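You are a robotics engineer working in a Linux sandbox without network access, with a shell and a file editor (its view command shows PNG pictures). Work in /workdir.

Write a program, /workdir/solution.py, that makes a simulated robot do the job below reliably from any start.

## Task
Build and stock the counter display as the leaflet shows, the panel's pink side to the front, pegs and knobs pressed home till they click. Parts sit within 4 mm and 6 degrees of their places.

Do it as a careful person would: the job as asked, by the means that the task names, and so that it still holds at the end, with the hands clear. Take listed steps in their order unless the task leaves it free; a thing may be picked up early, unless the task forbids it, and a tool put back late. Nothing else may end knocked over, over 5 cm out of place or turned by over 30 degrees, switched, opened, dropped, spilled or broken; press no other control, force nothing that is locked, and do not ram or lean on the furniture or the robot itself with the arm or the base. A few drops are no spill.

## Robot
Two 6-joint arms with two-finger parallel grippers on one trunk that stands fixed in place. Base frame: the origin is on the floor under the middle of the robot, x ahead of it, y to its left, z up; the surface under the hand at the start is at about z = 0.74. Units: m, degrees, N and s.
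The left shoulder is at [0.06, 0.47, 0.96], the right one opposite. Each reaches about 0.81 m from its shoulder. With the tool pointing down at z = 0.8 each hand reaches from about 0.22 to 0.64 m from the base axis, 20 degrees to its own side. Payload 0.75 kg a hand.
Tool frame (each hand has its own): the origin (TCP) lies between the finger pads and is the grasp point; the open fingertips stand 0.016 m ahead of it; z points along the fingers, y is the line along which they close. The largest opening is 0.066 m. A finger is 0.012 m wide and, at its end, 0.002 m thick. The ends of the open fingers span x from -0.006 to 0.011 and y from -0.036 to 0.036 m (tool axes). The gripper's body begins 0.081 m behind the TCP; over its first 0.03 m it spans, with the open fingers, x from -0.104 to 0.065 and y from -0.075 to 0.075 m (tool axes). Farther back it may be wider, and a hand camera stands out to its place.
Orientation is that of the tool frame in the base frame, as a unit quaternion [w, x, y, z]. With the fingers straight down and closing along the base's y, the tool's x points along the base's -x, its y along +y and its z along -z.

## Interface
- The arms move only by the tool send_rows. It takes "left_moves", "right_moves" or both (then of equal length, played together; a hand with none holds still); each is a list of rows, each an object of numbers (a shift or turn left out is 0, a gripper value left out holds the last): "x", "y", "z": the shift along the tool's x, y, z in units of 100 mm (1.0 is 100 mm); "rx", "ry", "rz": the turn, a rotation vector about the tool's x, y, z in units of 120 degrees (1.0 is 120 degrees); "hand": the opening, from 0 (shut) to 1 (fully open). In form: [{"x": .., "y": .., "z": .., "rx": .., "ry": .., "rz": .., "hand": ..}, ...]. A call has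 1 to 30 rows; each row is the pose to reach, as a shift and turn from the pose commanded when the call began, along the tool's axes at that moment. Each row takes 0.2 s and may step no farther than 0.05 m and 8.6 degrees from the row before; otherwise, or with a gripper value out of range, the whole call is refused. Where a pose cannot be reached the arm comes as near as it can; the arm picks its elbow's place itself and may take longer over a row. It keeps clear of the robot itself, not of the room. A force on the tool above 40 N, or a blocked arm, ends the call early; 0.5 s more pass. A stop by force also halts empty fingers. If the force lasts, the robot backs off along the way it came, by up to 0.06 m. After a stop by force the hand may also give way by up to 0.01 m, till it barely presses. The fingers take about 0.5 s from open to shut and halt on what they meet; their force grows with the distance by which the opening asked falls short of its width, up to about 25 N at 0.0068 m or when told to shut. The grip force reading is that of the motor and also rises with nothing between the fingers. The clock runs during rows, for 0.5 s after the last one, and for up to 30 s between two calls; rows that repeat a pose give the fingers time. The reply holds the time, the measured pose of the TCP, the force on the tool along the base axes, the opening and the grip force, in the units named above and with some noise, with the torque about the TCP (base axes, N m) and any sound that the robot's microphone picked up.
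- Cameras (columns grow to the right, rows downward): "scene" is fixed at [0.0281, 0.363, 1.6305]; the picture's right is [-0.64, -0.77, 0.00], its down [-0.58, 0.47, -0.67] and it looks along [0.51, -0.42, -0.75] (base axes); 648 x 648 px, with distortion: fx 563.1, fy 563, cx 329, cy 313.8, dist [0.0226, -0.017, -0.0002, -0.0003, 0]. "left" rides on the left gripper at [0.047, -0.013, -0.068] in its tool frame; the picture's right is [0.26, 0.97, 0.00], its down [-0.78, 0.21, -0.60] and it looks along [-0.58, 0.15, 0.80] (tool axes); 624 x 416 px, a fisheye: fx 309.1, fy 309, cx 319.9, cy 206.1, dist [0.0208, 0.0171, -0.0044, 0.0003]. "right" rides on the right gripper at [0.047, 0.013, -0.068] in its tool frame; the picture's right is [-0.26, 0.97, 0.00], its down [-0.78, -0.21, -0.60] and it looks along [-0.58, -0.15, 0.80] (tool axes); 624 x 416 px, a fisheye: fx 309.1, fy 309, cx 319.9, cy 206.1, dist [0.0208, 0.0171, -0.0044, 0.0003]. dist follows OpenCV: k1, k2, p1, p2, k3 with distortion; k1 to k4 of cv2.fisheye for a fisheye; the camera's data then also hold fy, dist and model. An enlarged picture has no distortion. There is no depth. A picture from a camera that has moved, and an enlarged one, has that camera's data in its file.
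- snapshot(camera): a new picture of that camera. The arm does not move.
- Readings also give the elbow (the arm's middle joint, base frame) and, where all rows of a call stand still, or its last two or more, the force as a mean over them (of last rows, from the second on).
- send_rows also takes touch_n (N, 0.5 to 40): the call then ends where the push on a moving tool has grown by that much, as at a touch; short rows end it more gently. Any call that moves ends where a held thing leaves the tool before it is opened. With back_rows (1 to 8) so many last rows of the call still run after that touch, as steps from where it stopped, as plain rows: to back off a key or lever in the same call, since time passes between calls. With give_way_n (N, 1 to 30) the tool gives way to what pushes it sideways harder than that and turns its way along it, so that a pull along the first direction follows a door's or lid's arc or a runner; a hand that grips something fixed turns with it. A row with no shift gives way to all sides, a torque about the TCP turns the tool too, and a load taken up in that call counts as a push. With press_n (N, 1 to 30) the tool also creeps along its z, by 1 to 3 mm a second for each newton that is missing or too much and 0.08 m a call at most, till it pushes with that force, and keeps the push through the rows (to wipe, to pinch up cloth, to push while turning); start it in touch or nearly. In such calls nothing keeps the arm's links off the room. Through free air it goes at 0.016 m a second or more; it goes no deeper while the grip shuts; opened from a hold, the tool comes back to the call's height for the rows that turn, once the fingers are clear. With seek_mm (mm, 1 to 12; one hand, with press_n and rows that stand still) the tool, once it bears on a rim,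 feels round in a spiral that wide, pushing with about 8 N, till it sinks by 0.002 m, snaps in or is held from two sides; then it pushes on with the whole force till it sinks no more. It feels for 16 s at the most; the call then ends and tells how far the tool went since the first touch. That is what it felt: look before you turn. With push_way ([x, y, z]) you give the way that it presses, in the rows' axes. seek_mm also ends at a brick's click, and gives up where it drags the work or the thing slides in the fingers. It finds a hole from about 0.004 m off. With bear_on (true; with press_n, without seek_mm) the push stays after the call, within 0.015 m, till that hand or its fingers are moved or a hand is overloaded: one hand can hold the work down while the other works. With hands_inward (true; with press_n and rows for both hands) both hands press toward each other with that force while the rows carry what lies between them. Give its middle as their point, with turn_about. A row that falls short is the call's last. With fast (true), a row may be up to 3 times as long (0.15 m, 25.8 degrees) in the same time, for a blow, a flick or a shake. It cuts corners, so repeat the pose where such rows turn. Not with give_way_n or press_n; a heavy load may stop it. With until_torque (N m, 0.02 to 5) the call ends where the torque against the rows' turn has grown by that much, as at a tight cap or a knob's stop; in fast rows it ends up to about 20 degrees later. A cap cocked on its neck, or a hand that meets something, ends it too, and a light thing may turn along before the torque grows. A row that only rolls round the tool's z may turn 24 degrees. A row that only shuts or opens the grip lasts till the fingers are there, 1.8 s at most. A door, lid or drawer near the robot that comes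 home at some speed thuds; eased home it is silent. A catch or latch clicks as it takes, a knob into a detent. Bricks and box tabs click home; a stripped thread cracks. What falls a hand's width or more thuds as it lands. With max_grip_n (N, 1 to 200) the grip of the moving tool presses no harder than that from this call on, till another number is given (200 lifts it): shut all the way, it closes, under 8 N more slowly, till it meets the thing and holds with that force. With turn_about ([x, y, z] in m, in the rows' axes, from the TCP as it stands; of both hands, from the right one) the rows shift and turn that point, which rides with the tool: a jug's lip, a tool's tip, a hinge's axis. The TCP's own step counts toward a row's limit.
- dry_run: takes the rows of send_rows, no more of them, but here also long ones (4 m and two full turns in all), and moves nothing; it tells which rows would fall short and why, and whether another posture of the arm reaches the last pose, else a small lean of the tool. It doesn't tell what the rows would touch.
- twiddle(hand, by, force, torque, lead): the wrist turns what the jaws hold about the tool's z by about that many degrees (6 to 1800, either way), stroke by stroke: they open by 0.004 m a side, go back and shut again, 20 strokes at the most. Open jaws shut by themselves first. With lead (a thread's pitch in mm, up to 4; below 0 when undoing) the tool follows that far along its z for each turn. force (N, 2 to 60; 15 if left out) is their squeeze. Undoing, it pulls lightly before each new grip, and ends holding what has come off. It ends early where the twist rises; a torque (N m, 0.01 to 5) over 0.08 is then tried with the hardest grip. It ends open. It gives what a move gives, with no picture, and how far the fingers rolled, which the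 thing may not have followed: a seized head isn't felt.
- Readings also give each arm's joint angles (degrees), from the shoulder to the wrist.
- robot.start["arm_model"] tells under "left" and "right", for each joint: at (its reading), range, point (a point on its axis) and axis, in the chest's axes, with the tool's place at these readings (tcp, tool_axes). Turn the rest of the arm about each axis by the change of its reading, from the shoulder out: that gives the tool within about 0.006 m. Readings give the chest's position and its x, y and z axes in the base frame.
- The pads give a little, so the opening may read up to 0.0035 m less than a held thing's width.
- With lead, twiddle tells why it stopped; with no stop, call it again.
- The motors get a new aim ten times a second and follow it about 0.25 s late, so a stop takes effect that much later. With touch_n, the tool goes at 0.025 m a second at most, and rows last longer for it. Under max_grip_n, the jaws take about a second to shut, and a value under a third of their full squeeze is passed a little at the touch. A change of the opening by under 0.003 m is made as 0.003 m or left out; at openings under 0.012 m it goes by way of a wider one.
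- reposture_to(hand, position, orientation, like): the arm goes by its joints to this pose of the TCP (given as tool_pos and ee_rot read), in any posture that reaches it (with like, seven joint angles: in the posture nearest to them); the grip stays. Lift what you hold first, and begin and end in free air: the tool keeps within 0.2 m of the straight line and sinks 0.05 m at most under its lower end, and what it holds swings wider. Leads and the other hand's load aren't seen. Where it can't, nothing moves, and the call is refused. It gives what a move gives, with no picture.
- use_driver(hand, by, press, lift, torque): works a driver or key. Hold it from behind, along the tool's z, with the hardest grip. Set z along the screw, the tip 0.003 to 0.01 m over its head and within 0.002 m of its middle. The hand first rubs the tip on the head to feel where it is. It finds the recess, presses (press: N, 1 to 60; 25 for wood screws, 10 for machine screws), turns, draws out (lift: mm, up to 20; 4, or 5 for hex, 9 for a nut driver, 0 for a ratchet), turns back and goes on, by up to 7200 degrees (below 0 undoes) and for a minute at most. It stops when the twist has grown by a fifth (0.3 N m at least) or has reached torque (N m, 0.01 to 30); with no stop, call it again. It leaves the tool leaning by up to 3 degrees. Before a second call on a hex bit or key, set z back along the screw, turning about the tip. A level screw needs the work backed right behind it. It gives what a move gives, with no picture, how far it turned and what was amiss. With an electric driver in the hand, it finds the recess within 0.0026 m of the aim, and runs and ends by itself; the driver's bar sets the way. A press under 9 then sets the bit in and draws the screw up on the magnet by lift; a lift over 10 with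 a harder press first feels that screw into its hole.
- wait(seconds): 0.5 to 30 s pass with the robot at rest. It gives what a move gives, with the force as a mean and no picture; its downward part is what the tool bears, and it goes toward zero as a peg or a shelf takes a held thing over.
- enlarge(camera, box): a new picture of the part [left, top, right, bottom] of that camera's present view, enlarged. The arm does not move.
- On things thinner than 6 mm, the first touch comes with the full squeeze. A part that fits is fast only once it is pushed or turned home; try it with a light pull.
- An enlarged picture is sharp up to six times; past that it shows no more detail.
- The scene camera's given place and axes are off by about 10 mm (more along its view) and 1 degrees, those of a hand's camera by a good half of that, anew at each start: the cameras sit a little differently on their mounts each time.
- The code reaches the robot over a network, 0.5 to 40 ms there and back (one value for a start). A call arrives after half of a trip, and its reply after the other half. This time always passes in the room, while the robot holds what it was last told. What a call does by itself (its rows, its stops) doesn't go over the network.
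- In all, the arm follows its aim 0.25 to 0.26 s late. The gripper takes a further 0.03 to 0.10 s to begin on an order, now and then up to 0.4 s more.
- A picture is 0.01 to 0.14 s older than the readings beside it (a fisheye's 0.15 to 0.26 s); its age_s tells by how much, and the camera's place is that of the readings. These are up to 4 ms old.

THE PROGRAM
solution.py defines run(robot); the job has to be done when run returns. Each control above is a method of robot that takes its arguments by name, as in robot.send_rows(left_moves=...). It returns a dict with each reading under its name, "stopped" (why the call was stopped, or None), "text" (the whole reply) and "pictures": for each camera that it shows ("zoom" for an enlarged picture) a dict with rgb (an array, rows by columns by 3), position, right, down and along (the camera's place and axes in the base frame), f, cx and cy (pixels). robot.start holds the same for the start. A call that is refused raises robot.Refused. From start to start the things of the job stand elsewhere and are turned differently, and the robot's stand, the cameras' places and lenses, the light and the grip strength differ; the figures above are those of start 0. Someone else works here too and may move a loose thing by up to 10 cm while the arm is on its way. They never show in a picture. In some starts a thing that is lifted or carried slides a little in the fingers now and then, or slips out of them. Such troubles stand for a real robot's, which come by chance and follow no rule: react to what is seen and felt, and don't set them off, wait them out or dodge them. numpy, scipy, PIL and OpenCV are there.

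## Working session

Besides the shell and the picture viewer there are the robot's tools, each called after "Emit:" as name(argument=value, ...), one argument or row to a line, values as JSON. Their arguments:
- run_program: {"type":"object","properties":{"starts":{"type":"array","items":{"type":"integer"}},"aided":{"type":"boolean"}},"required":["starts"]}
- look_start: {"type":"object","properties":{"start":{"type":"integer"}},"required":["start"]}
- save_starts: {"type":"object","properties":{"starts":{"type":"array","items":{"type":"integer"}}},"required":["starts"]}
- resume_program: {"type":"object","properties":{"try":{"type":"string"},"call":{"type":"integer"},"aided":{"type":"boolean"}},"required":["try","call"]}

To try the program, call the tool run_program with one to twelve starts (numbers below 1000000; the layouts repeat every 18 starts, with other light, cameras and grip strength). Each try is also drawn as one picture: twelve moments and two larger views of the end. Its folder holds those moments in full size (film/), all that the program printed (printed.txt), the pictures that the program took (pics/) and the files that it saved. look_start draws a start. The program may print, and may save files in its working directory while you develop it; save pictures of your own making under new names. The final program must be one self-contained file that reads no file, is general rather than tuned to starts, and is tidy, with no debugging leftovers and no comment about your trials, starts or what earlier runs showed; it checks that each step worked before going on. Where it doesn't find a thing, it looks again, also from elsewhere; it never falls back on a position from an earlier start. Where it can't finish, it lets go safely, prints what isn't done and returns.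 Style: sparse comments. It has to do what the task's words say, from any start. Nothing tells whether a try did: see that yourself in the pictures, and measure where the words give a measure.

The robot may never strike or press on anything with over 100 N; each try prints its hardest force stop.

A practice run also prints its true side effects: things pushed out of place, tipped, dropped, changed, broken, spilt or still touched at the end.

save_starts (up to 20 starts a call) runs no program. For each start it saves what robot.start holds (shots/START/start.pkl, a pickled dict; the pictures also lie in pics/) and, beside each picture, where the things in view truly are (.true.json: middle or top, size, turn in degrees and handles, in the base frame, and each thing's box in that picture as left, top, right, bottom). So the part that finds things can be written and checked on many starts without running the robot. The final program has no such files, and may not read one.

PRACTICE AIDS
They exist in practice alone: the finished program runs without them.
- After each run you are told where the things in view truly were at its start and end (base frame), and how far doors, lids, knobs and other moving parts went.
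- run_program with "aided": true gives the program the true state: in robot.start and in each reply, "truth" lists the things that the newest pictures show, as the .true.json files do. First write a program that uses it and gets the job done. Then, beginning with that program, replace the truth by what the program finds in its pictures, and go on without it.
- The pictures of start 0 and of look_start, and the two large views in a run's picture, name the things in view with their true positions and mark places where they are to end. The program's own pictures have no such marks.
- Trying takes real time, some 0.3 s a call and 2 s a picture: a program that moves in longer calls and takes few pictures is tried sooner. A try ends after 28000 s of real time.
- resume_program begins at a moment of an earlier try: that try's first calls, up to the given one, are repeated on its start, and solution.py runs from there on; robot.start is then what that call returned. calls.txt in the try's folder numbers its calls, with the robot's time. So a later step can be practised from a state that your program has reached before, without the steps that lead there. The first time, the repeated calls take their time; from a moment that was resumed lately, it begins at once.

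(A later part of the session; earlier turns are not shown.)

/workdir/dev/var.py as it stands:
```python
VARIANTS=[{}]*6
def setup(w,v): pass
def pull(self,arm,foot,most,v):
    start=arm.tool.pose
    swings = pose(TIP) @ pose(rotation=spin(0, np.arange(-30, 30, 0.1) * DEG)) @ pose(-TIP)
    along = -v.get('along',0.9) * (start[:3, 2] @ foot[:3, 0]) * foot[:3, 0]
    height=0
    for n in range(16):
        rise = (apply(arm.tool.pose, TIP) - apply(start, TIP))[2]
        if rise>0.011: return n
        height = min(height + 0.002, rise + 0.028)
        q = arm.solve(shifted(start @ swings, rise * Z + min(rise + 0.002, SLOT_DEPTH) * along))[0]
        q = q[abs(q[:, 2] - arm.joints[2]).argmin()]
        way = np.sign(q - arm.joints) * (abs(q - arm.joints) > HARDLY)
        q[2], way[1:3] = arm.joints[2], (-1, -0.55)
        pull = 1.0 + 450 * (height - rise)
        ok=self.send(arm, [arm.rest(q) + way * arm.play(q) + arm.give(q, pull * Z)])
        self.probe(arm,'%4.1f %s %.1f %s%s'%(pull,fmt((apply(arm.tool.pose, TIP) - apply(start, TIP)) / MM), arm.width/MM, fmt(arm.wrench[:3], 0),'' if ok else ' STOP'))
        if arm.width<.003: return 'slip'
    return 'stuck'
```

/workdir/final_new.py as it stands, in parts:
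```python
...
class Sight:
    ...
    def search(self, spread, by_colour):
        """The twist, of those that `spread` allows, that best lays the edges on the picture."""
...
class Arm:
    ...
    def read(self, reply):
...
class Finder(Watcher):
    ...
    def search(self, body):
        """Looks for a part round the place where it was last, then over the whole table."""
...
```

Emit:
resume_program(
  try="084_start125",
  call=212,
  aided=true,
)

```text
start 125: the program ran to its end; ended at 710 s after 218 calls; force stops 7, the hardest at 40 N; side effects: none; picture: runs/086_start125/film.png
truly, at the start (base frame, m): display base middle [0.581, -0.085, 0.757], turned -90.0 degrees; grooved post middle [0.555, 0.28, 0.854], turned -180.0 degrees; grooved post middle [0.555, 0.21, 0.854], turned -180.0 degrees; pink peg panel middle [0.746, 0.2, 0.81], turned -90.0 degrees; header sign middle [0.695, 0.2, 0.769], turned -90.0 degrees; red hair tie card middle [0.625, -0.442, 0.784], turned -90.0 degrees; yellow hair tie card middle [0.565, -0.358, 0.784], turned -90.0 degrees; blue hair tie card middle [0.625, -0.358, 0.784], turned -90.0 degrees; purple hair tie card middle [0.565, -0.442, 0.784], turned -90.0 degrees; black elastics tub middle [0.723, -0.232, 0.761], turned -128.0 degrees; orange elastics tub middle [0.36, -0.066, 0.761], turned -84.0 degrees; green elastics tub middle [0.376, 0.312, 0.761], turned 134.0 degrees; pink post knob middle [0.46, 0.248, 0.76], turned -90.0 degrees; pink post knob middle [0.444, 0.078, 0.752], turned 52.0 degrees; display peg middle [0.466, -0.331, 0.761], turned -90.0 degrees; display peg middle [0.466, -0.377, 0.761], turned -90.0 degrees
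truly, at the end (base frame, m): display base middle [0.341, 0.012, 0.757], turned -87.0 degrees; grooved post middle [0.383, 0.156, 0.858], turned -87.0 degrees; grooved post middle [0.395, -0.128, 0.858], turned 93.0 degrees; pink peg panel middle [0.754, 0.199, 0.81], turned -90.0 degrees; header sign middle [0.695, 0.2, 0.769], turned -90.0 degrees; red hair tie card middle [0.625, -0.442, 0.784], turned -90.0 degrees; yellow hair tie card middle [0.565, -0.358, 0.784], turned -90.0 degrees; blue hair tie card middle [0.625, -0.358, 0.784], turned -90.0 degrees; purple hair tie card middle [0.565, -0.442, 0.784], turned -90.0 degrees; black elastics tub middle [0.723, -0.232, 0.761], turned -128.0 degrees; orange elastics tub middle [0.281, -0.283, 0.761], turned 83.0 degrees; green elastics tub middle [0.376, 0.312, 0.761], turned 134.0 degrees; pink post knob middle [0.46, 0.248, 0.76], turned -90.0 degrees; pink post knob middle [0.301, 0.256, 0.752], turned -151.0 degrees; display peg middle [0.466, -0.331, 0.761], turned -90.0 degrees; display peg middle [0.466, -0.377, 0.761], turned -90.0 degrees
```

```bash
cd /workdir; cat > /tmp/pr.sh <<'EOF'
grep -h " | tip\|RESULT\|^the " /workdir/runs/$1*/log.txt | sed 's/^  > //' | cut -c1-150
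EOF
bash /tmp/pr.sh 086
```

```text
shut 10.9 | tip [-2.4 2.9 -7.8] sw 30.2 t 35.5 0.9 | [0 0 0] -90.0 93 [0 0]
 1.9 [-1.3 -0.4 0.3] 10.6 [-9 2 -8] | tip [-2.5 3.0 -7.7] sw 29.8 t 35.0 0.9 | [0 0 0] -90.0 93 [0 0]
 2.7 [1.0 -0.8 3.3] 10.6 [37 -10 -5] | tip [-2.5 3.2 -7.3] sw 30.6 t 35.5 0.9 | [1 0 2] -90.0 92 [2 3]
 2.2 [0.2 -1.0 3.5] 10.6 [35 -10 -7] | tip [-2.5 2.9 -7.1] sw 30.1 t 35.9 0.9 | [1 0 2] -90.0 93 [2 3]
 3.0 [-1.9 -0.9 3.0] 10.0 [-9 1 -10] | tip [-2.6 3.0 -7.0] sw 29.5 t 35.1 0.9 | [0 -1 2] -90.0 93 [2 2]
 4.1 [-0.2 -1.2 8.4] 10.3 [14 -4 -7] | tip [-2.8 2.6 -6.6] sw 29.2 t 36.4 1.0 | [1 0 7] -90.0 93 [6 8]
 2.6 [-3.3 -0.9 9.3] 9.7 [9 -4 -6] | tip [-3.0 2.3 -6.2] sw 27.5 t 36.5 0.9 | [-1 0 8] -90.0 94 [6 9]
 3.1 [-2.0 -1.1 9.9] 9.9 [7 -3 0] STOP | tip [-3.0 2.4 -6.1] sw 28.3 t 36.7 0.9 | [-1 0 8] -90.0 93 [7 10]
 3.7 [-4.0 0.4 8.3] 9.6 [-1 -2 -9] | tip [-3.1 2.2 -6.0] sw 27.4 t 36.0 1.0 | [-1 0 7] -90.0 94 [6 7]
 5.4 [-1.0 0.5 11.0] 10.0 [38 -10 -5] | tip [-3.2 2.5 -5.9] sw 28.5 t 36.2 1.0 | [0 0 9] -90.0 93 [8 10]
RESULT {} 9
shut 11.2 | tip [0.1 4.5 -8.1] sw 32.1 t 33.2 0.9 | [1 3 0] -90.0 93 [0 0]
 1.9 [-0.2 -0.1 0.2] 11.1 [14 -4 -7] | tip [0.1 4.1 -7.8] sw 32.5 t 34.0 1.0 | [0 3 0] -90.0 93 [0 0]
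 2.7 [-0.5 -0.8 0.9] 10.9 [-1 -1 -8] | tip [0.1 3.7 -7.4] sw 32.2 t 34.5 1.0 | [0 2 1] -90.0 93 [0 1]
 3.3 [-0.5 -1.1 1.3] 10.9 [28 -8 -8] | tip [0.2 3.5 -7.2] sw 32.0 t 35.3 0.9 | [0 2 1] -90.0 93 [0 2]
 4.0 [-1.3 -0.9 1.4] 10.8 [10 -3 -11] | tip [0.1 3.4 -7.1] sw 32.0 t 35.0 0.9 | [0 2 1] -90.0 93 [0 2]
 4.8 [-1.1 -2.4 2.8] 10.6 [12 -3 1] STOP | tip [0.0 3.3 -6.8] sw 32.1 t 35.7 0.9 | [0 1 2] -90.0 93 [0 4]
 5.1 [-1.9 -1.4 1.2] 10.6 [17 -5 -9] | tip [0.0 3.1 -6.7] sw 31.2 t 35.0 0.9 | [0 1 0] -90.0 93 [0 0]
 6.7 [-0.9 -1.2 2.0] 10.6 [7 -1 -10] | tip [-0.1 3.1 -6.6] sw 31.6 t 35.1 0.9 | [0 1 1] -90.0 93 [1 1]
 7.3 [0.2 -2.7 5.9] 10.8 [23 -7 -8] | tip [-0.1 2.9 -6.3] sw 31.7 t 36.4 0.9 | [1 1 5] -90.0 92 [2 7]
 6.4 [-0.7 -2.0 5.6] 10.6 [15 -6 -10] | tip [-0.1 2.7 -6.0] sw 31.7 t 37.3 0.9 | [0 1 4] -90.0 93 [3 6]
 7.5 [-1.5 -1.9 7.2] 10.5 [-4 -0 -12] | tip [-0.2 2.4 -5.8] sw 30.6 t 37.3 0.9 | [0 1 6] -90.0 93 [3 8]
 7.7 [-1.5 -1.8 7.7] 10.5 [1 -3 -12] | tip [-0.1 1.9 -5.6] sw 29.5 t 38.5 0.9 | [0 1 6] -90.0 93 [4 8]
 8.4 [-1.8 -1.7 8.3] 10.5 [2 -2 -12] | tip [-0.2 2.4 -5.8] sw 30.6 t 37.4 1.0 | [0 1 7] -90.0 93 [4 9]
 9.0 [-1.4 -1.9 11.2] 10.3 [11 -4 -11] | tip [-0.3 2.4 -5.6] sw 30.6 t 37.9 1.0 | [0 1 10] -90.0 93 [7 13]
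RESULT {} 13
shut 10.9 | tip [-1.9 3.9 -7.8] sw 30.9 t 34.2 0.9 | [1 -1 0] -90.0 93 [0 0]
 1.9 [-1.8 -0.0 0.1] 10.5 [-2 1 -8] | tip [-2.0 3.7 -7.6] sw 31.2 t 34.1 0.9 | [0 -1 0] -90.0 93 [0 0]
 2.8 [-0.1 -1.4 1.9] 10.8 [37 -8 -6] | tip [-2.0 3.4 -7.2] sw 31.2 t 34.8 0.9 | [1 -1 1] -90.0 93 [0 3]
 2.8 [-0.4 -2.3 3.2] 10.6 [35 -10 -7] | tip [-2.0 2.8 -6.7] sw 31.1 t 36.6 0.9 | [0 -2 2] -90.0 92 [0 5]
 3.2 [-2.0 -2.4 3.0] 10.5 [1 -1 -9] | tip [-1.9 2.8 -6.5] sw 30.8 t 37.2 0.9 | [0 -2 2] -90.0 93 [0 5]
 4.1 [-1.3 -1.9 6.1] 10.3 [10 -3 -7] | tip [-2.1 2.5 -6.2] sw 29.8 t 37.2 0.9 | [0 -2 5] -90.0 93 [2 8]
 3.6 [-1.9 -2.9 9.8] 10.2 [16 -6 -7] | tip [-2.2 2.5 -6.0] sw 29.6 t 37.7 1.0 | [0 -2 9] -90.0 93 [5 12]
 2.9 [-3.2 -2.2 10.3] 10.0 [-1 -2 -8] | tip [-2.3 2.3 -5.8] sw 28.8 t 37.8 0.9 | [-1 -2 9] -90.0 94 [5 12]
 3.6 [-3.2 -1.2 12.4] 9.9 [1 -2 -8] | tip [-2.4 2.4 -5.8] sw 28.6 t 37.7 0.9 | [-1 -1 11] -90.0 94 [7 15]
RESULT {} 8
shut 11.2 | tip [-0.9 4.7 -8.0] sw 32.4 t 33.1 1.0 | [1 -2 0] -90.0 92 [0 0]
 1.9 [-1.6 -0.2 0.7] 10.8 [8 -3 -6] | tip [-1.0 3.9 -7.5] sw 32.2 t 33.8 0.9 | [0 -2 1] -90.0 93 [0 1]
 2.5 [-0.2 -1.1 5.2] 10.8 [-12 2 -10] | tip [-1.0 3.0 -6.9] sw 31.0 t 36.1 1.0 | [1 -3 5] -90.0 93 [3 6]
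 1.3 [-0.6 -0.9 5.5] 10.6 [35 -9 -7] | tip [-1.1 2.7 -6.5] sw 31.1 t 36.9 0.9 | [1 -3 5] -90.0 93 [3 6]
 2.1 [-1.3 -0.9 5.3] 10.6 [16 -6 -8] | tip [-1.1 2.0 -6.2] sw 29.5 t 38.0 0.9 | [0 -3 5] -90.0 93 [3 6]
 3.1 [-1.5 -1.0 5.4] 10.6 [36 -11 -7] | tip [-1.3 2.1 -6.2] sw 30.8 t 37.4 0.9 | [0 -3 5] -90.0 93 [3 6]
 4.0 [-1.9 -1.0 6.1] 10.5 [15 -5 -8] | tip [-1.2 2.4 -6.3] sw 30.5 t 36.8 0.9 | [0 -2 5] -90.0 93 [4 7]
 4.5 [-1.4 -0.9 7.9] 10.5 [-7 1 -11] | tip [-1.2 1.9 -6.1] sw 29.5 t 38.1 0.9 | [0 -2 7] -90.0 93 [5 9]
 4.7 [-1.4 -0.9 8.4] 10.5 [34 -10 -9] | tip [-1.2 1.8 -6.0] sw 29.6 t 38.3 0.9 | [0 -2 7] -90.0 93 [5 9]
 5.3 [-1.6 -1.4 8.9] 10.5 [11 -3 0] STOP | tip [-1.3 1.6 -5.9] sw 29.4 t 38.6 0.9 | [0 -3 8] -90.0 93 [5 10]
 6.0 [-1.9 -0.4 10.2] 10.3 [-9 0 -10] | tip [-1.5 2.2 -6.0] sw 29.9 t 36.7 0.9 | [0 -2 9] -90.0 93 [7 11]
 6.3 [-1.3 -1.5 16.7] 10.3 [20 -7 -6] | tip [-1.6 1.9 -5.4] sw 29.3 t 39.4 0.9 | [0 -3 15] -89.0 92 [11 19]
RESULT {} 11
shut 11.4 | tip [-0.4 4.3 -8.1] sw 32.3 t 33.7 1.0 | [1 -2 0] -90.0 93 [0 0]
 1.9 [-0.6 -1.5 5.2] 10.9 [-18 4 -7] | tip [-0.5 3.8 -7.5] sw 32.6 t 34.8 1.0 | [0 -3 5] -90.0 93 [3 7]
 0.5 [-1.2 -1.2 6.1] 10.8 [11 -4 -6] | tip [-0.5 3.4 -6.9] sw 32.2 t 36.0 0.9 | [0 -3 5] -90.0 93 [3 7]
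 0.9 [-2.0 -0.9 5.5] 10.6 [4 -2 -9] | tip [-0.5 3.2 -6.9] sw 31.6 t 35.5 0.9 | [0 -3 5] -90.0 93 [3 6]
 2.1 [-2.4 -0.8 5.7] 10.6 [-10 2 -8] | tip [-0.6 4.0 -7.1] sw 32.8 t 33.8 0.9 | [0 -3 5] -90.0 93 [3 6]
 2.9 [-1.6 -1.4 7.3] 10.6 [-11 0 -9] | tip [-0.6 4.2 -7.1] sw 33.0 t 34.1 0.9 | [0 -3 6] -90.0 93 [4 9]
 3.1 [-1.7 -1.1 8.2] 10.5 [3 -3 -9] | tip [-0.7 4.2 -7.0] sw 33.0 t 34.4 0.9 | [0 -3 7] -90.0 93 [5 9]
 3.6 [-2.8 -1.4 11.0] 10.3 [-11 1 -10] | tip [-0.7 4.2 -6.9] sw 32.3 t 34.2 0.9 | [-1 -3 10] -90.0 93 [7 13]
 3.3 [-2.3 -1.3 13.0] 10.3 [-9 -1 -10] | tip [-0.7 3.4 -6.5] sw 30.7 t 35.9 0.9 | [-1 -3 11] -90.0 93 [8 15]
RESULT {} 8
shut 11.2 | tip [-0.7 4.6 -8.0] sw 32.7 t 32.9 1.0 | [1 -2 0] -90.0 92 [0 0]
 1.9 [-1.0 0.1 0.3] 10.9 [11 -4 -7] | tip [-0.7 4.0 -7.6] sw 33.0 t 33.5 1.0 | [1 -2 0] -90.0 93 [0 0]
 2.7 [-1.8 -0.1 0.5] 10.8 [-10 1 -9] | tip [-0.8 3.5 -7.3] sw 31.9 t 34.0 1.0 | [0 -2 0] -90.0 93 [0 0]
 3.5 [-0.8 -0.5 1.0] 10.9 [-5 1 -9] | tip [-0.8 3.2 -7.0] sw 32.0 t 34.8 0.9 | [0 -2 1] -90.0 93 [0 1]
 4.2 [-0.9 -0.8 2.0] 10.9 [32 -8 -6] | tip [-0.8 3.2 -6.9] sw 32.2 t 35.3 1.0 | [1 -3 1] -90.0 92 [0 2]
 4.6 [-1.0 -1.1 2.0] 10.9 [14 -3 2] STOP | tip [-0.6 2.9 -6.8] sw 31.4 t 35.9 1.0 | [1 -3 1] -90.0 93 [0 2]
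 5.5 [-1.7 -0.6 1.4] 10.8 [-7 3 -10] | tip [-0.7 2.7 -6.7] sw 31.4 t 35.6 0.9 | [0 -2 1] -90.0 93 [0 1]
 6.7 [2.0 -2.0 7.0] 11.2 [8 -2 2] STOP | tip [-1.0 2.8 -6.1] sw 33.5 t 37.5 0.9 | [2 -3 6] -90.0 91 [3 8]
 5.0 [-2.4 -1.2 5.4] 10.6 [14 -5 -9] | tip [-0.9 2.6 -6.1] sw 31.6 t 36.4 0.9 | [0 -3 4] -90.0 93 [3 6]
 6.7 [-1.8 -1.1 6.0] 10.6 [12 -4 1] STOP | tip [-1.0 2.5 -5.9] sw 31.3 t 36.7 1.0 | [0 -3 4] -90.0 93 [3 6]
 7.3 [4.6 2.8 22.3] 0.0 [7 -2 1] STOP | tip [-1.0 2.5 -5.9] sw 31.3 t 36.7 0.2 | [8 -1 0] -90.0 84 [0 0]
RESULT {} slip
```

```bash
cd /workdir/dev; python3 - <<'EOF'
s=open('var.py').read()
s=s.replace('''VARIANTS=[{}]*6
def setup(w,v): pass''','''VARIANTS=[dict(d=15),dict(d=15,t=20),dict(d=18),dict(d=15,t=28)]*2
_sg=lib.sheet_grasps
def setup(w,v):
    def sg(places,depth,most):
        if len(places)<5: return _sg(places,depth,most)
        t,h,b=_sg(places,v.get('d',depth),most)
        if 't' in v: b=b-30*abs(np.arcsin(h[:,0,2])-v['t']*DEG)
        return t,h,b
    lib.sheet_grasps=sg''')
open('var.py','w').write(s)
EOF
cat > /tmp/pr.py <<'EOF'
import sys,glob,re
for f in sorted(glob.glob('/workdir/runs/%s*/log.txt'%sys.argv[1])):
    cur=[];g=''
    for l in open(f):
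        if l.startswith('GRASP panel'): g=l
        if '| tip' in l: cur.append(l)
        if l.startswith('RESULT'):
            if cur:
                dep=[float(re.search(r'tip \[([^]]*)\]',c).group(1).split()[2]) for c in cur]
                sw=re.search(r'sw \S+ t \S+',cur[0]).group(0)
                pulls=[float(c.split()[1]) for c in cur[1:]];fz=[float(re.findall(r'\[([^]]*)\]',c)[1].split()[2]) for c in cur[1:]]
                print(f[14:26],l[7:-1],g.split('x [')[1][:5],sw,'w',cur[0].split()[2],'depth',' '.join('%.1f'%-d for d in dep),'| max',max(pulls),'fz',min(fz),'stops',sum('STOP' in c for c in cur))
            else: print(l[:-1])
            cur=[]
EOF
```

```text
(no output)
```

Emit:
resume_program(
  try="084_start125",
  call=212,
  aided=true,
)

```text
start 125: the program ran to its end; ended at 675 s after 150 calls; force stops 6, the hardest at 40 N; side effects: none; picture: runs/087_start125/film.png
truly, at the start (base frame, m): display base middle [0.581, -0.085, 0.757], turned -90.0 degrees; grooved post middle [0.555, 0.28, 0.854], turned -180.0 degrees; grooved post middle [0.555, 0.21, 0.854], turned -180.0 degrees; pink peg panel middle [0.746, 0.2, 0.81], turned -90.0 degrees; header sign middle [0.695, 0.2, 0.769], turned -90.0 degrees; red hair tie card middle [0.625, -0.442, 0.784], turned -90.0 degrees; yellow hair tie card middle [0.565, -0.358, 0.784], turned -90.0 degrees; blue hair tie card middle [0.625, -0.358, 0.784], turned -90.0 degrees; purple hair tie card middle [0.565, -0.442, 0.784], turned -90.0 degrees; black elastics tub middle [0.723, -0.232, 0.761], turned -128.0 degrees; orange elastics tub middle [0.36, -0.066, 0.761], turned -84.0 degrees; green elastics tub middle [0.376, 0.312, 0.761], turned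 134.0 degrees; pink post knob middle [0.46, 0.248, 0.76], turned -90.0 degrees; pink post knob middle [0.444, 0.078, 0.752], turned 52.0 degrees; display peg middle [0.466, -0.331, 0.761], turned -90.0 degrees; display peg middle [0.466, -0.377, 0.761], turned -90.0 degrees
truly, at the end (base frame, m): display base middle [0.341, 0.012, 0.757], turned -87.0 degrees; grooved post middle [0.383, 0.156, 0.858], turned -87.0 degrees; grooved post middle [0.395, -0.128, 0.858], turned 93.0 degrees; pink peg panel middle [0.776, 0.242, 0.761], turned -90.0 degrees; header sign middle [0.695, 0.2, 0.769], turned -90.0 degrees; red hair tie card middle [0.625, -0.442, 0.784], turned -90.0 degrees; yellow hair tie card middle [0.565, -0.358, 0.784], turned -90.0 degrees; blue hair tie card middle [0.625, -0.358, 0.784], turned -90.0 degrees; purple hair tie card middle [0.565, -0.442, 0.784], turned -90.0 degrees; black elastics tub middle [0.723, -0.232, 0.761], turned -128.0 degrees; orange elastics tub middle [0.281, -0.283, 0.761], turned 83.0 degrees; green elastics tub middle [0.376, 0.312, 0.761], turned 134.0 degrees; pink post knob middle [0.46, 0.248, 0.76], turned -90.0 degrees; pink post knob middle [0.301, 0.256, 0.752], turned -151.0 degrees; display peg middle [0.466, -0.331, 0.761], turned -90.0 degrees; display peg middle [0.466, -0.377, 0.761], turned -90.0 degrees
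```

```bash
python3 /tmp/pr.py 086; python3 /tmp/pr.py 087
```

```text
086_start125 {} 9 -0.81 sw 30.2 t 35.5 w 10.9 depth 7.8 7.7 7.3 7.1 7.0 6.6 6.2 6.1 6.0 5.9 | max 5.4 fz -10.0 stops 1
086_start125 {} 13 -0.81 sw 32.1 t 33.2 w 11.2 depth 8.1 7.8 7.4 7.2 7.1 6.8 6.7 6.6 6.3 6.0 5.8 5.6 5.8 5.6 | max 9.0 fz -12.0 stops 1
086_start125 {} 8 -0.81 sw 30.9 t 34.2 w 10.9 depth 7.8 7.6 7.2 6.7 6.5 6.2 6.0 5.8 5.8 | max 4.1 fz -9.0 stops 0
086_start125 {} 11 -0.81 sw 32.4 t 33.1 w 11.2 depth 8.0 7.5 6.9 6.5 6.2 6.2 6.3 6.1 6.0 5.9 6.0 5.4 | max 6.3 fz -11.0 stops 1
086_start125 {} 8 -0.81 sw 32.3 t 33.7 w 11.4 depth 8.1 7.5 6.9 6.9 7.1 7.1 7.0 6.9 6.5 | max 3.6 fz -10.0 stops 0
086_start125 {} slip -0.81 sw 32.7 t 32.9 w 11.2 depth 8.0 7.6 7.3 7.0 6.9 6.8 6.7 6.1 6.1 5.9 5.9 | max 7.3 fz -10.0 stops 4
087_start125 {'d': 15} 13 -0.81 sw 32.0 t 35.6 w 13.0 depth 10.2 7.5 7.2 7.2 6.9 6.6 6.5 6.4 6.5 6.2 6.4 6.3 6.3 5.9 | max 8.1 fz -10.0 stops 3
087_start125 {'d': 15, 't': 20} 10 -0.91 sw 32.6 t 21.2 w 12.2 depth 11.2 10.5 10.1 9.8 9.6 9.6 9.5 9.4 9.4 9.0 8.7 | max 7.8 fz -11.0 stops 1
087_start125 {'d': 18} 9 -0.81 sw 30.4 t 38.4 w 13.9 depth 10.7 6.7 6.6 6.7 6.7 6.6 6.6 6.5 6.4 6.1 | max 6.7 fz -10.0 stops 2
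RESULT {'d': 15, 't': 28} trouble the panel is not where it was
RESULT {'d': 15} trouble the panel is not where it was
RESULT {'d': 15, 't': 20} trouble the panel is not where it was
RESULT {'d': 18} trouble the panel is not where it was
RESULT {'d': 15, 't': 28} trouble the panel is not where it was
```

```bash
cd /workdir; bash /tmp/pr.sh 087 | head -42; grep -h "GRASP\|> at" runs/087*/log.txt | head -8
```

```text
shut 13.0 | tip [-2.1 3.7 -10.2] sw 32.0 t 35.6 1.0 | [1 0 0] -90.0 92 [0 0]
 1.9 [-0.7 -0.8 3.6] 10.9 [-14 3 -6] | tip [-1.6 3.4 -7.5] sw 32.6 t 35.1 1.0 | [1 0 0] -90.0 93 [0 1]
 1.2 [-1.3 -0.9 3.8] 10.8 [3 -2 -7] | tip [-1.7 3.4 -7.2] sw 31.7 t 35.2 0.9 | [1 0 0] -90.0 93 [0 1]
 2.0 [-1.4 -1.0 3.8] 10.6 [13 -4 -6] | tip [-1.7 3.3 -7.2] sw 31.5 t 35.4 0.9 | [1 0 1] -90.0 93 [0 1]
 2.9 [-1.1 -1.1 7.3] 10.6 [-8 1 -9] | tip [-1.9 3.3 -6.9] sw 31.9 t 35.5 1.0 | [1 0 4] -90.0 93 [2 5]
 2.2 [-2.3 -0.4 6.6] 10.5 [3 -3 -8] | tip [-1.8 2.7 -6.6] sw 30.1 t 36.5 0.9 | [0 0 3] -90.0 93 [3 3]
 3.4 [-1.4 -1.0 7.4] 10.6 [12 -3 0] STOP | tip [-1.9 2.7 -6.5] sw 30.9 t 36.9 0.9 | [1 0 4] -90.0 93 [3 4]
 4.0 [-2.5 -0.2 5.3] 10.3 [36 -10 -7] | tip [-2.0 2.6 -6.4] sw 30.1 t 36.0 1.0 | [0 0 2] -90.0 93 [1 2]
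 5.8 [-1.5 -0.2 8.8] 10.5 [-11 2 -9] | tip [-2.0 2.8 -6.5] sw 30.2 t 35.6 0.9 | [0 0 5] -90.0 93 [4 5]
 5.1 [-1.8 -0.0 9.6] 10.3 [-6 0 -10] | tip [-2.1 2.6 -6.2] sw 30.4 t 36.7 1.0 | [0 0 6] -90.0 93 [5 6]
 5.7 [-1.9 0.3 10.1] 10.3 [5 -3 -8] | tip [-2.2 3.2 -6.4] sw 31.6 t 35.2 1.0 | [0 1 6] -90.0 93 [5 7]
 6.4 [-2.3 -0.0 10.5] 10.3 [11 -3 0] STOP | tip [-2.1 3.1 -6.3] sw 31.0 t 35.6 1.0 | [0 0 6] -90.0 93 [5 7]
 7.1 [-2.6 -0.2 10.2] 10.3 [7 -2 0] STOP | tip [-2.2 3.1 -6.3] sw 30.9 t 35.5 1.0 | [0 0 6] -90.0 93 [5 7]
 8.1 [-1.2 0.5 13.5] 10.5 [9 -3 -10] | tip [-2.2 2.7 -5.9] sw 30.3 t 36.9 0.9 | [1 1 9] -90.0 92 [8 10]
RESULT {'d': 15} 13
shut 12.2 | tip [-20.2 3.8 -11.2] sw 32.6 t 21.2 0.9 | [1 0 0] -90.0 92 [0 0]
 1.9 [-1.3 0.0 0.3] 11.7 [36 -10 -5] | tip [-20.6 3.1 -10.5] sw 33.0 t 21.7 1.0 | [1 0 0] -90.0 93 [0 0]
 2.7 [-1.7 -0.2 0.7] 11.5 [21 -7 -6] | tip [-20.6 2.9 -10.1] sw 32.7 t 22.2 1.0 | [0 0 0] -90.0 93 [0 1]
 3.4 [-0.9 -1.0 2.0] 11.7 [19 -7 -6] | tip [-20.5 2.9 -9.8] sw 33.4 t 23.2 0.9 | [1 -1 1] -90.0 92 [0 2]
 3.7 [-1.0 -1.6 0.9] 11.5 [17 -6 3] STOP | tip [-20.6 2.8 -9.6] sw 33.6 t 23.1 0.9 | [1 -2 0] -90.0 93 [0 0]
 5.1 [-1.3 -1.5 1.1] 11.5 [18 -7 -7] | tip [-20.6 2.8 -9.6] sw 33.3 t 22.8 0.9 | [1 -2 0] -90.0 93 [0 0]
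 5.9 [-1.1 -1.4 1.8] 11.5 [-10 2 -10] | tip [-20.7 2.7 -9.5] sw 33.4 t 22.8 1.0 | [1 -2 1] -90.0 93 [0 1]
 6.5 [-0.9 -1.5 2.5] 11.7 [27 -9 -8] | tip [-20.7 2.7 -9.4] sw 33.5 t 23.2 0.9 | [1 -2 1] -90.0 93 [1 2]
 7.1 [-1.0 -1.5 2.9] 11.7 [-2 -1 -11] | tip [-20.7 2.7 -9.4] sw 33.6 t 23.1 1.0 | [1 -2 2] -90.0 93 [1 2]
 7.8 [0.7 -2.3 8.8] 11.8 [23 -8 -8] | tip [-20.7 2.8 -9.0] sw 34.6 t 24.0 0.9 | [2 -2 7] -90.0 92 [5 9]
 6.0 [-1.1 -2.8 14.5] 11.4 [1 -3 -10] | tip [-20.9 2.6 -8.7] sw 33.2 t 24.4 0.9 | [1 -2 12] -90.0 93 [9 15]
RESULT {'d': 15, 't': 20} 10
shut 13.9 | tip [-3.8 2.1 -10.7] sw 30.4 t 38.4 1.0 | [2 -2 0] -90.0 92 [0 0]
 1.9 [0.0 -0.3 4.8] 11.2 [16 -4 -6] | tip [-3.5 2.3 -6.7] sw 32.3 t 37.5 1.0 | [3 -2 0] -90.0 91 [0 0]
 0.7 [-1.2 -0.0 4.8] 10.9 [35 -10 -8] | tip [-3.6 2.4 -6.6] sw 32.3 t 36.8 1.0 | [2 -2 0] -90.0 92 [0 0]
 1.5 [-1.8 -0.0 4.8] 10.9 [28 -8 -8] | tip [-3.6 2.5 -6.7] sw 32.1 t 36.3 1.0 | [2 -2 0] -90.0 92 [0 0]
 2.5 [-2.0 -0.1 4.8] 10.9 [0 -1 -8] | tip [-3.6 2.6 -6.7] sw 31.8 t 36.1 1.0 | [2 -2 0] -90.0 92 [0 0]
 3.4 [-1.4 -0.3 5.0] 10.9 [14 -3 1] STOP | tip [-3.6 2.6 -6.6] sw 32.3 t 36.2 1.0 | [2 -2 0] -90.0 92 [0 0]
 4.1 [-1.7 -0.1 4.9] 10.9 [35 -10 -6] | tip [-3.6 2.6 -6.6] sw 32.1 t 36.1 0.9 | [2 -2 0] -90.0 92 [0 0]
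 5.1 [-1.3 0.3 5.1] 11.1 [13 -3 2] STOP | tip [-3.7 2.5 -6.5] sw 32.6 t 36.3 1.0 | [2 -2 0] -90.0 91 [0 0]
 5.9 [-1.2 -0.5 5.3] 11.1 [-7 0 -10] | tip [-3.7 2.6 -6.4] sw 32.6 t 36.1 1.0 | [2 -2 1] -90.0 91 [0 1]
 6.7 [-1.3 -3.3 11.7] 10.9 [-11 1 -8] | tip [-3.7 2.7 -6.1] sw 32.9 t 38.0 1.0 | [2 -4 6] -90.0 91 [2 10]
RESULT {'d': 18} 9
RESULT {'d': 15, 't': 28} trouble the panel is not where it was
RESULT {'d': 15} trouble the panel is not where it was
RESULT {'d': 15, 't': 20} trouble the panel is not where it was
RESULT {'d': 18} trouble the panel is not where it was
GRASP panel left [-2.9 3.8 -11.6] z [0.50 0.53 -0.69] x [-0.81 0.00 -0.59] -9.94
  > at panel [-0.0 -0.0 -0.0][-0.2 -0.2 0.2] [16 62 36 31 41 -80]
GRASP panel left [-113.3 5.1 -12.0] z [0.53 0.57 -0.63] x [0.77 0.00 0.64] -12.78
  > at panel [-0.6 0.7 1.3][-0.1 0.2 0.3] [4 65 31 40 53 93]
GRASP panel left [-21.5 9.7 -11.8] z [0.34 0.50 -0.79] x [-0.91 -0.02 -0.41] -13.67
  > at panel [0.2 0.4 0.1][0.3 0.2 -0.3] [17 61 33 13 45 -70]
GRASP panel left [-2.7 0.1 -14.1] z [0.50 0.55 -0.67] x [-0.81 0.02 -0.59] -10.09
  > at panel [1.2 -0.2 -0.2][0.1 0.1 -0.1] [16 63 33 30 43 -78]
```

```bash
cd /workdir; ls; cat dev/var.py; cat dev/x_probe.py; cat /tmp/pr.py
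```

```text
__pycache__
data
dev
final.py
final_new.py
l
lg
mont.py
pics
py
runs
shots
solution.py
solution_dev.py
src
src_066
src_067
src_068
src_070
src_071
src_072
src_073
src_076
src_077
src_084
st
start0
tab.py
v
VARIANTS=[dict(d=15),dict(d=15,t=20),dict(d=18),dict(d=15,t=28)]*2
_sg=lib.sheet_grasps
def setup(w,v):
    def sg(places,depth,most):
        if len(places)<5: return _sg(places,depth,most)
        t,h,b=_sg(places,v.get('d',depth),most)
        if 't' in v: b=b-30*abs(np.arcsin(h[:,0,2])-v['t']*DEG)
        return t,h,b
    lib.sheet_grasps=sg
def pull(self,arm,foot,most,v):
    start=arm.tool.pose
    swings = pose(TIP) @ pose(rotation=spin(0, np.arange(-30, 30, 0.1) * DEG)) @ pose(-TIP)
    along = -v.get('along',0.9) * (start[:3, 2] @ foot[:3, 0]) * foot[:3, 0]
    height=0
    for n in range(16):
        rise = (apply(arm.tool.pose, TIP) - apply(start, TIP))[2]
        if rise>0.011: return n
        height = min(height + 0.002, rise + 0.028)
        q = arm.solve(shifted(start @ swings, rise * Z + min(rise + 0.002, SLOT_DEPTH) * along))[0]
        q = q[abs(q[:, 2] - arm.joints[2]).argmin()]
        way = np.sign(q - arm.joints) * (abs(q - arm.joints) > HARDLY)
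        q[2], way[1:3] = arm.joints[2], (-1, -0.55)
        pull = 1.0 + 450 * (height - rise)
        ok=self.send(arm, [arm.rest(q) + way * arm.play(q) + arm.give(q, pull * Z)])
        self.probe(arm,'%4.1f %s %.1f %s%s'%(pull,fmt((apply(arm.tool.pose, TIP) - apply(start, TIP)) / MM), arm.width/MM, fmt(arm.wrench[:3], 0),'' if ok else ' STOP'))
        if arm.width<.003: return 'slip'
    return 'stuck'
import sys,os,re; sys.path.insert(0,'/workdir/dev')
from harness import *
NAMES=['084_start125/leftpost','077_start115/leftpost','084_start123/leftpost','084_start117/leftpost']
exec(open('/workdir/dev/var.py').read())
class Done(Exception): pass
def run(robot):
    class B(Builder):
        def probe(s,arm,tag):
            p=s.robot.snapshot(camera=arm.side)
            t=[t for t in p.get('truth',[]) if 'panel' in t['name']]
            s.pics.append((tag,p['pictures'][arm.side],s.blinds(arm.camera),arm.camera.pose,' '.join('%s %s %s %s'%(fmt(np.array(x['centre'])/MM-[746,200,810],0),x.get('yaw'),x.get('tilt'),fmt(np.array(x.get('foot_top_z'))/MM-[744,876],0)) for x in t)))
        def flush(s,arm):
            part=s.panel
            for tag,p,sph,cam,t in s.pics:
                s.picture=lambda *a:p
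                view=s.shoot(arm.camera).view;del s.picture
                for cov in (variances(2,2.5),variances(.7,.7)):
                    f=match(view,part.shape,s.rel,cov,lambda p:s.covered(apply(cam,p),cam[:3,3],sph,[part]))
                    if f and f[2]>.5: s.rel=s.rel@nudge(f[4])
                g=inv(arm.camera.local@s.rel)
                s.robot.note('  >',tag,'| tip',fmt(apply(g,TIP)/MM),'sw %.1f t %.1f'%(np.arcsin(g[1,2])/DEG,np.arctan2(g[0,2],-g[2,2])/DEG),'%.1f |'%(f[2] if f else 0),t)
            s.pics=[]
        def clasp(s,arm,body,*a,**k):
            s.pics=[];s.rel=inv(arm.camera.pose)@body.pose
            Builder.clasp(s,arm,body,*a,**k);s.probe(arm,'shut %.1f'%(arm.width/MM))
        def draw_out(s,arm,foot,most):
            start=arm.tool.pose;p0=s.panel.pose
            try: ok=pull(s,arm,foot,most,s.v)
            finally: s.flush(arm)
            s.robot.note('RESULT',s.v,ok)
            if arm.width>.003:
                s.line(arm,shifted(start,-.001*Z),.004);s.release(arm)
            else:
                arm.load=None;s.panel.attach(None);s.grip(arm,.05);s.line(arm,backed(start,.045)) or s.line(arm,backed(start,.045))
            raise Done
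    w=begin(robot,B,which(robot,NAMES))
    home=w.panel.pose;top=pose(.132*Z)
    for v in VARIANTS:
        w.v=v;setup(w,v)
        try: w.take_sheet(w.panel,w.fit_of(w.panel))
        except Done: pass
        except Trouble as e: w.robot.note('RESULT',v,'trouble',e)
        arm=w.left;best=None;shot=w.shoot(arm.camera);sv=w.belief.save();foot=footing(home,top)
        for l in (-6,-3,0,3,6):
            w.panel.put(foot@turn(l*DEG*X)@top,variances((2,2,2),(1.5,.3,.5)),about=foot);f=w.study(shot,w.panel,.4)
            if f and (not best or f[0]>best[0]): best=f[0],w.belief.save()
            w.belief.restore(sv)
        w.belief.restore(best[1])
import sys,glob,re
for f in sorted(glob.glob('/workdir/runs/%s*/log.txt'%sys.argv[1])):
    cur=[];g=''
    for l in open(f):
        if l.startswith('GRASP panel'): g=l
        if '| tip' in l: cur.append(l)
        if l.startswith('RESULT'):
            if cur:
                dep=[float(re.search(r'tip \[([^]]*)\]',c).group(1).split()[2]) for c in cur]
                sw=re.search(r'sw \S+ t \S+',cur[0]).group(0)
                pulls=[float(c.split()[1]) for c in cur[1:]];fz=[float(re.findall(r'\[([^]]*)\]',c)[1].split()[2]) for c in cur[1:]]
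                print(f[14:26],l[7:-1],g.split('x [')[1][:5],sw,'w',cur[0].split()[2],'depth',' '.join('%.1f'%-d for d in dep),'| max',max(pulls),'fz',min(fz),'stops',sum('STOP' in c for c in cur))
            else: print(l[:-1])
            cur=[]
```

```bash
cd /workdir; wc -l src/*.py; grep -n "def " src/12_build.py
```

```text
   295 src/01_math.py
   121 src/02_parts.py
   219 src/03_vision.py
    95 src/04_belief.py
   161 src/05_arm.py
   286 src/06_motion.py
   223 src/07_looking.py
   310 src/08_finding.py
   188 src/09_handling.py
   268 src/10_base.py
   355 src/11_mating.py
   433 src/12_build.py
  2954 total
8:def post_grasps():
20:def sheet_grasps(places, depth, most):
34:def footing(sheet, top):
39:def peg_grasps(lean):
47:def brace_poses(u):
62:def card_grasps():
69:def round_hold(part):
74:def from_height(height, toward=np.zeros(3)):
82:    def take_stock(self):
91:    def fit_of(self, part):
114:    def haunts(self, part):
122:    def handy(self, part):
137:    def make_ready(self):
147:    def stand_post(self, post):
156:    def draw_out(self, arm, foot, most):
185:    def tip_back(self, sheet, top):
200:    def take_sheet(self, sheet, fit):
222:    def slide_sheet(self, sheet):
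234:    def right_panel(self):
240:    def best_brace(self, arm, poses, bonus):
249:    def brace(self, arm, poses, bonus):
264:    def plant_peg(self, peg):
285:    def hang_card(self, card):
301:    def fetch_round(self, fit):
312:    def cap_post(self, knob):
322:    def place_tub(self, tub):
330:    def mount(self, method, part):
338:    def steps(self):
340:        def on(method, parts, k=0):
354:    def inspect(self):
370:    def withdraw(self):
374:    def recover(self, regrasp):
392:    def persist(self, step):
407:    def let_go(self):
423:def run(robot):
```

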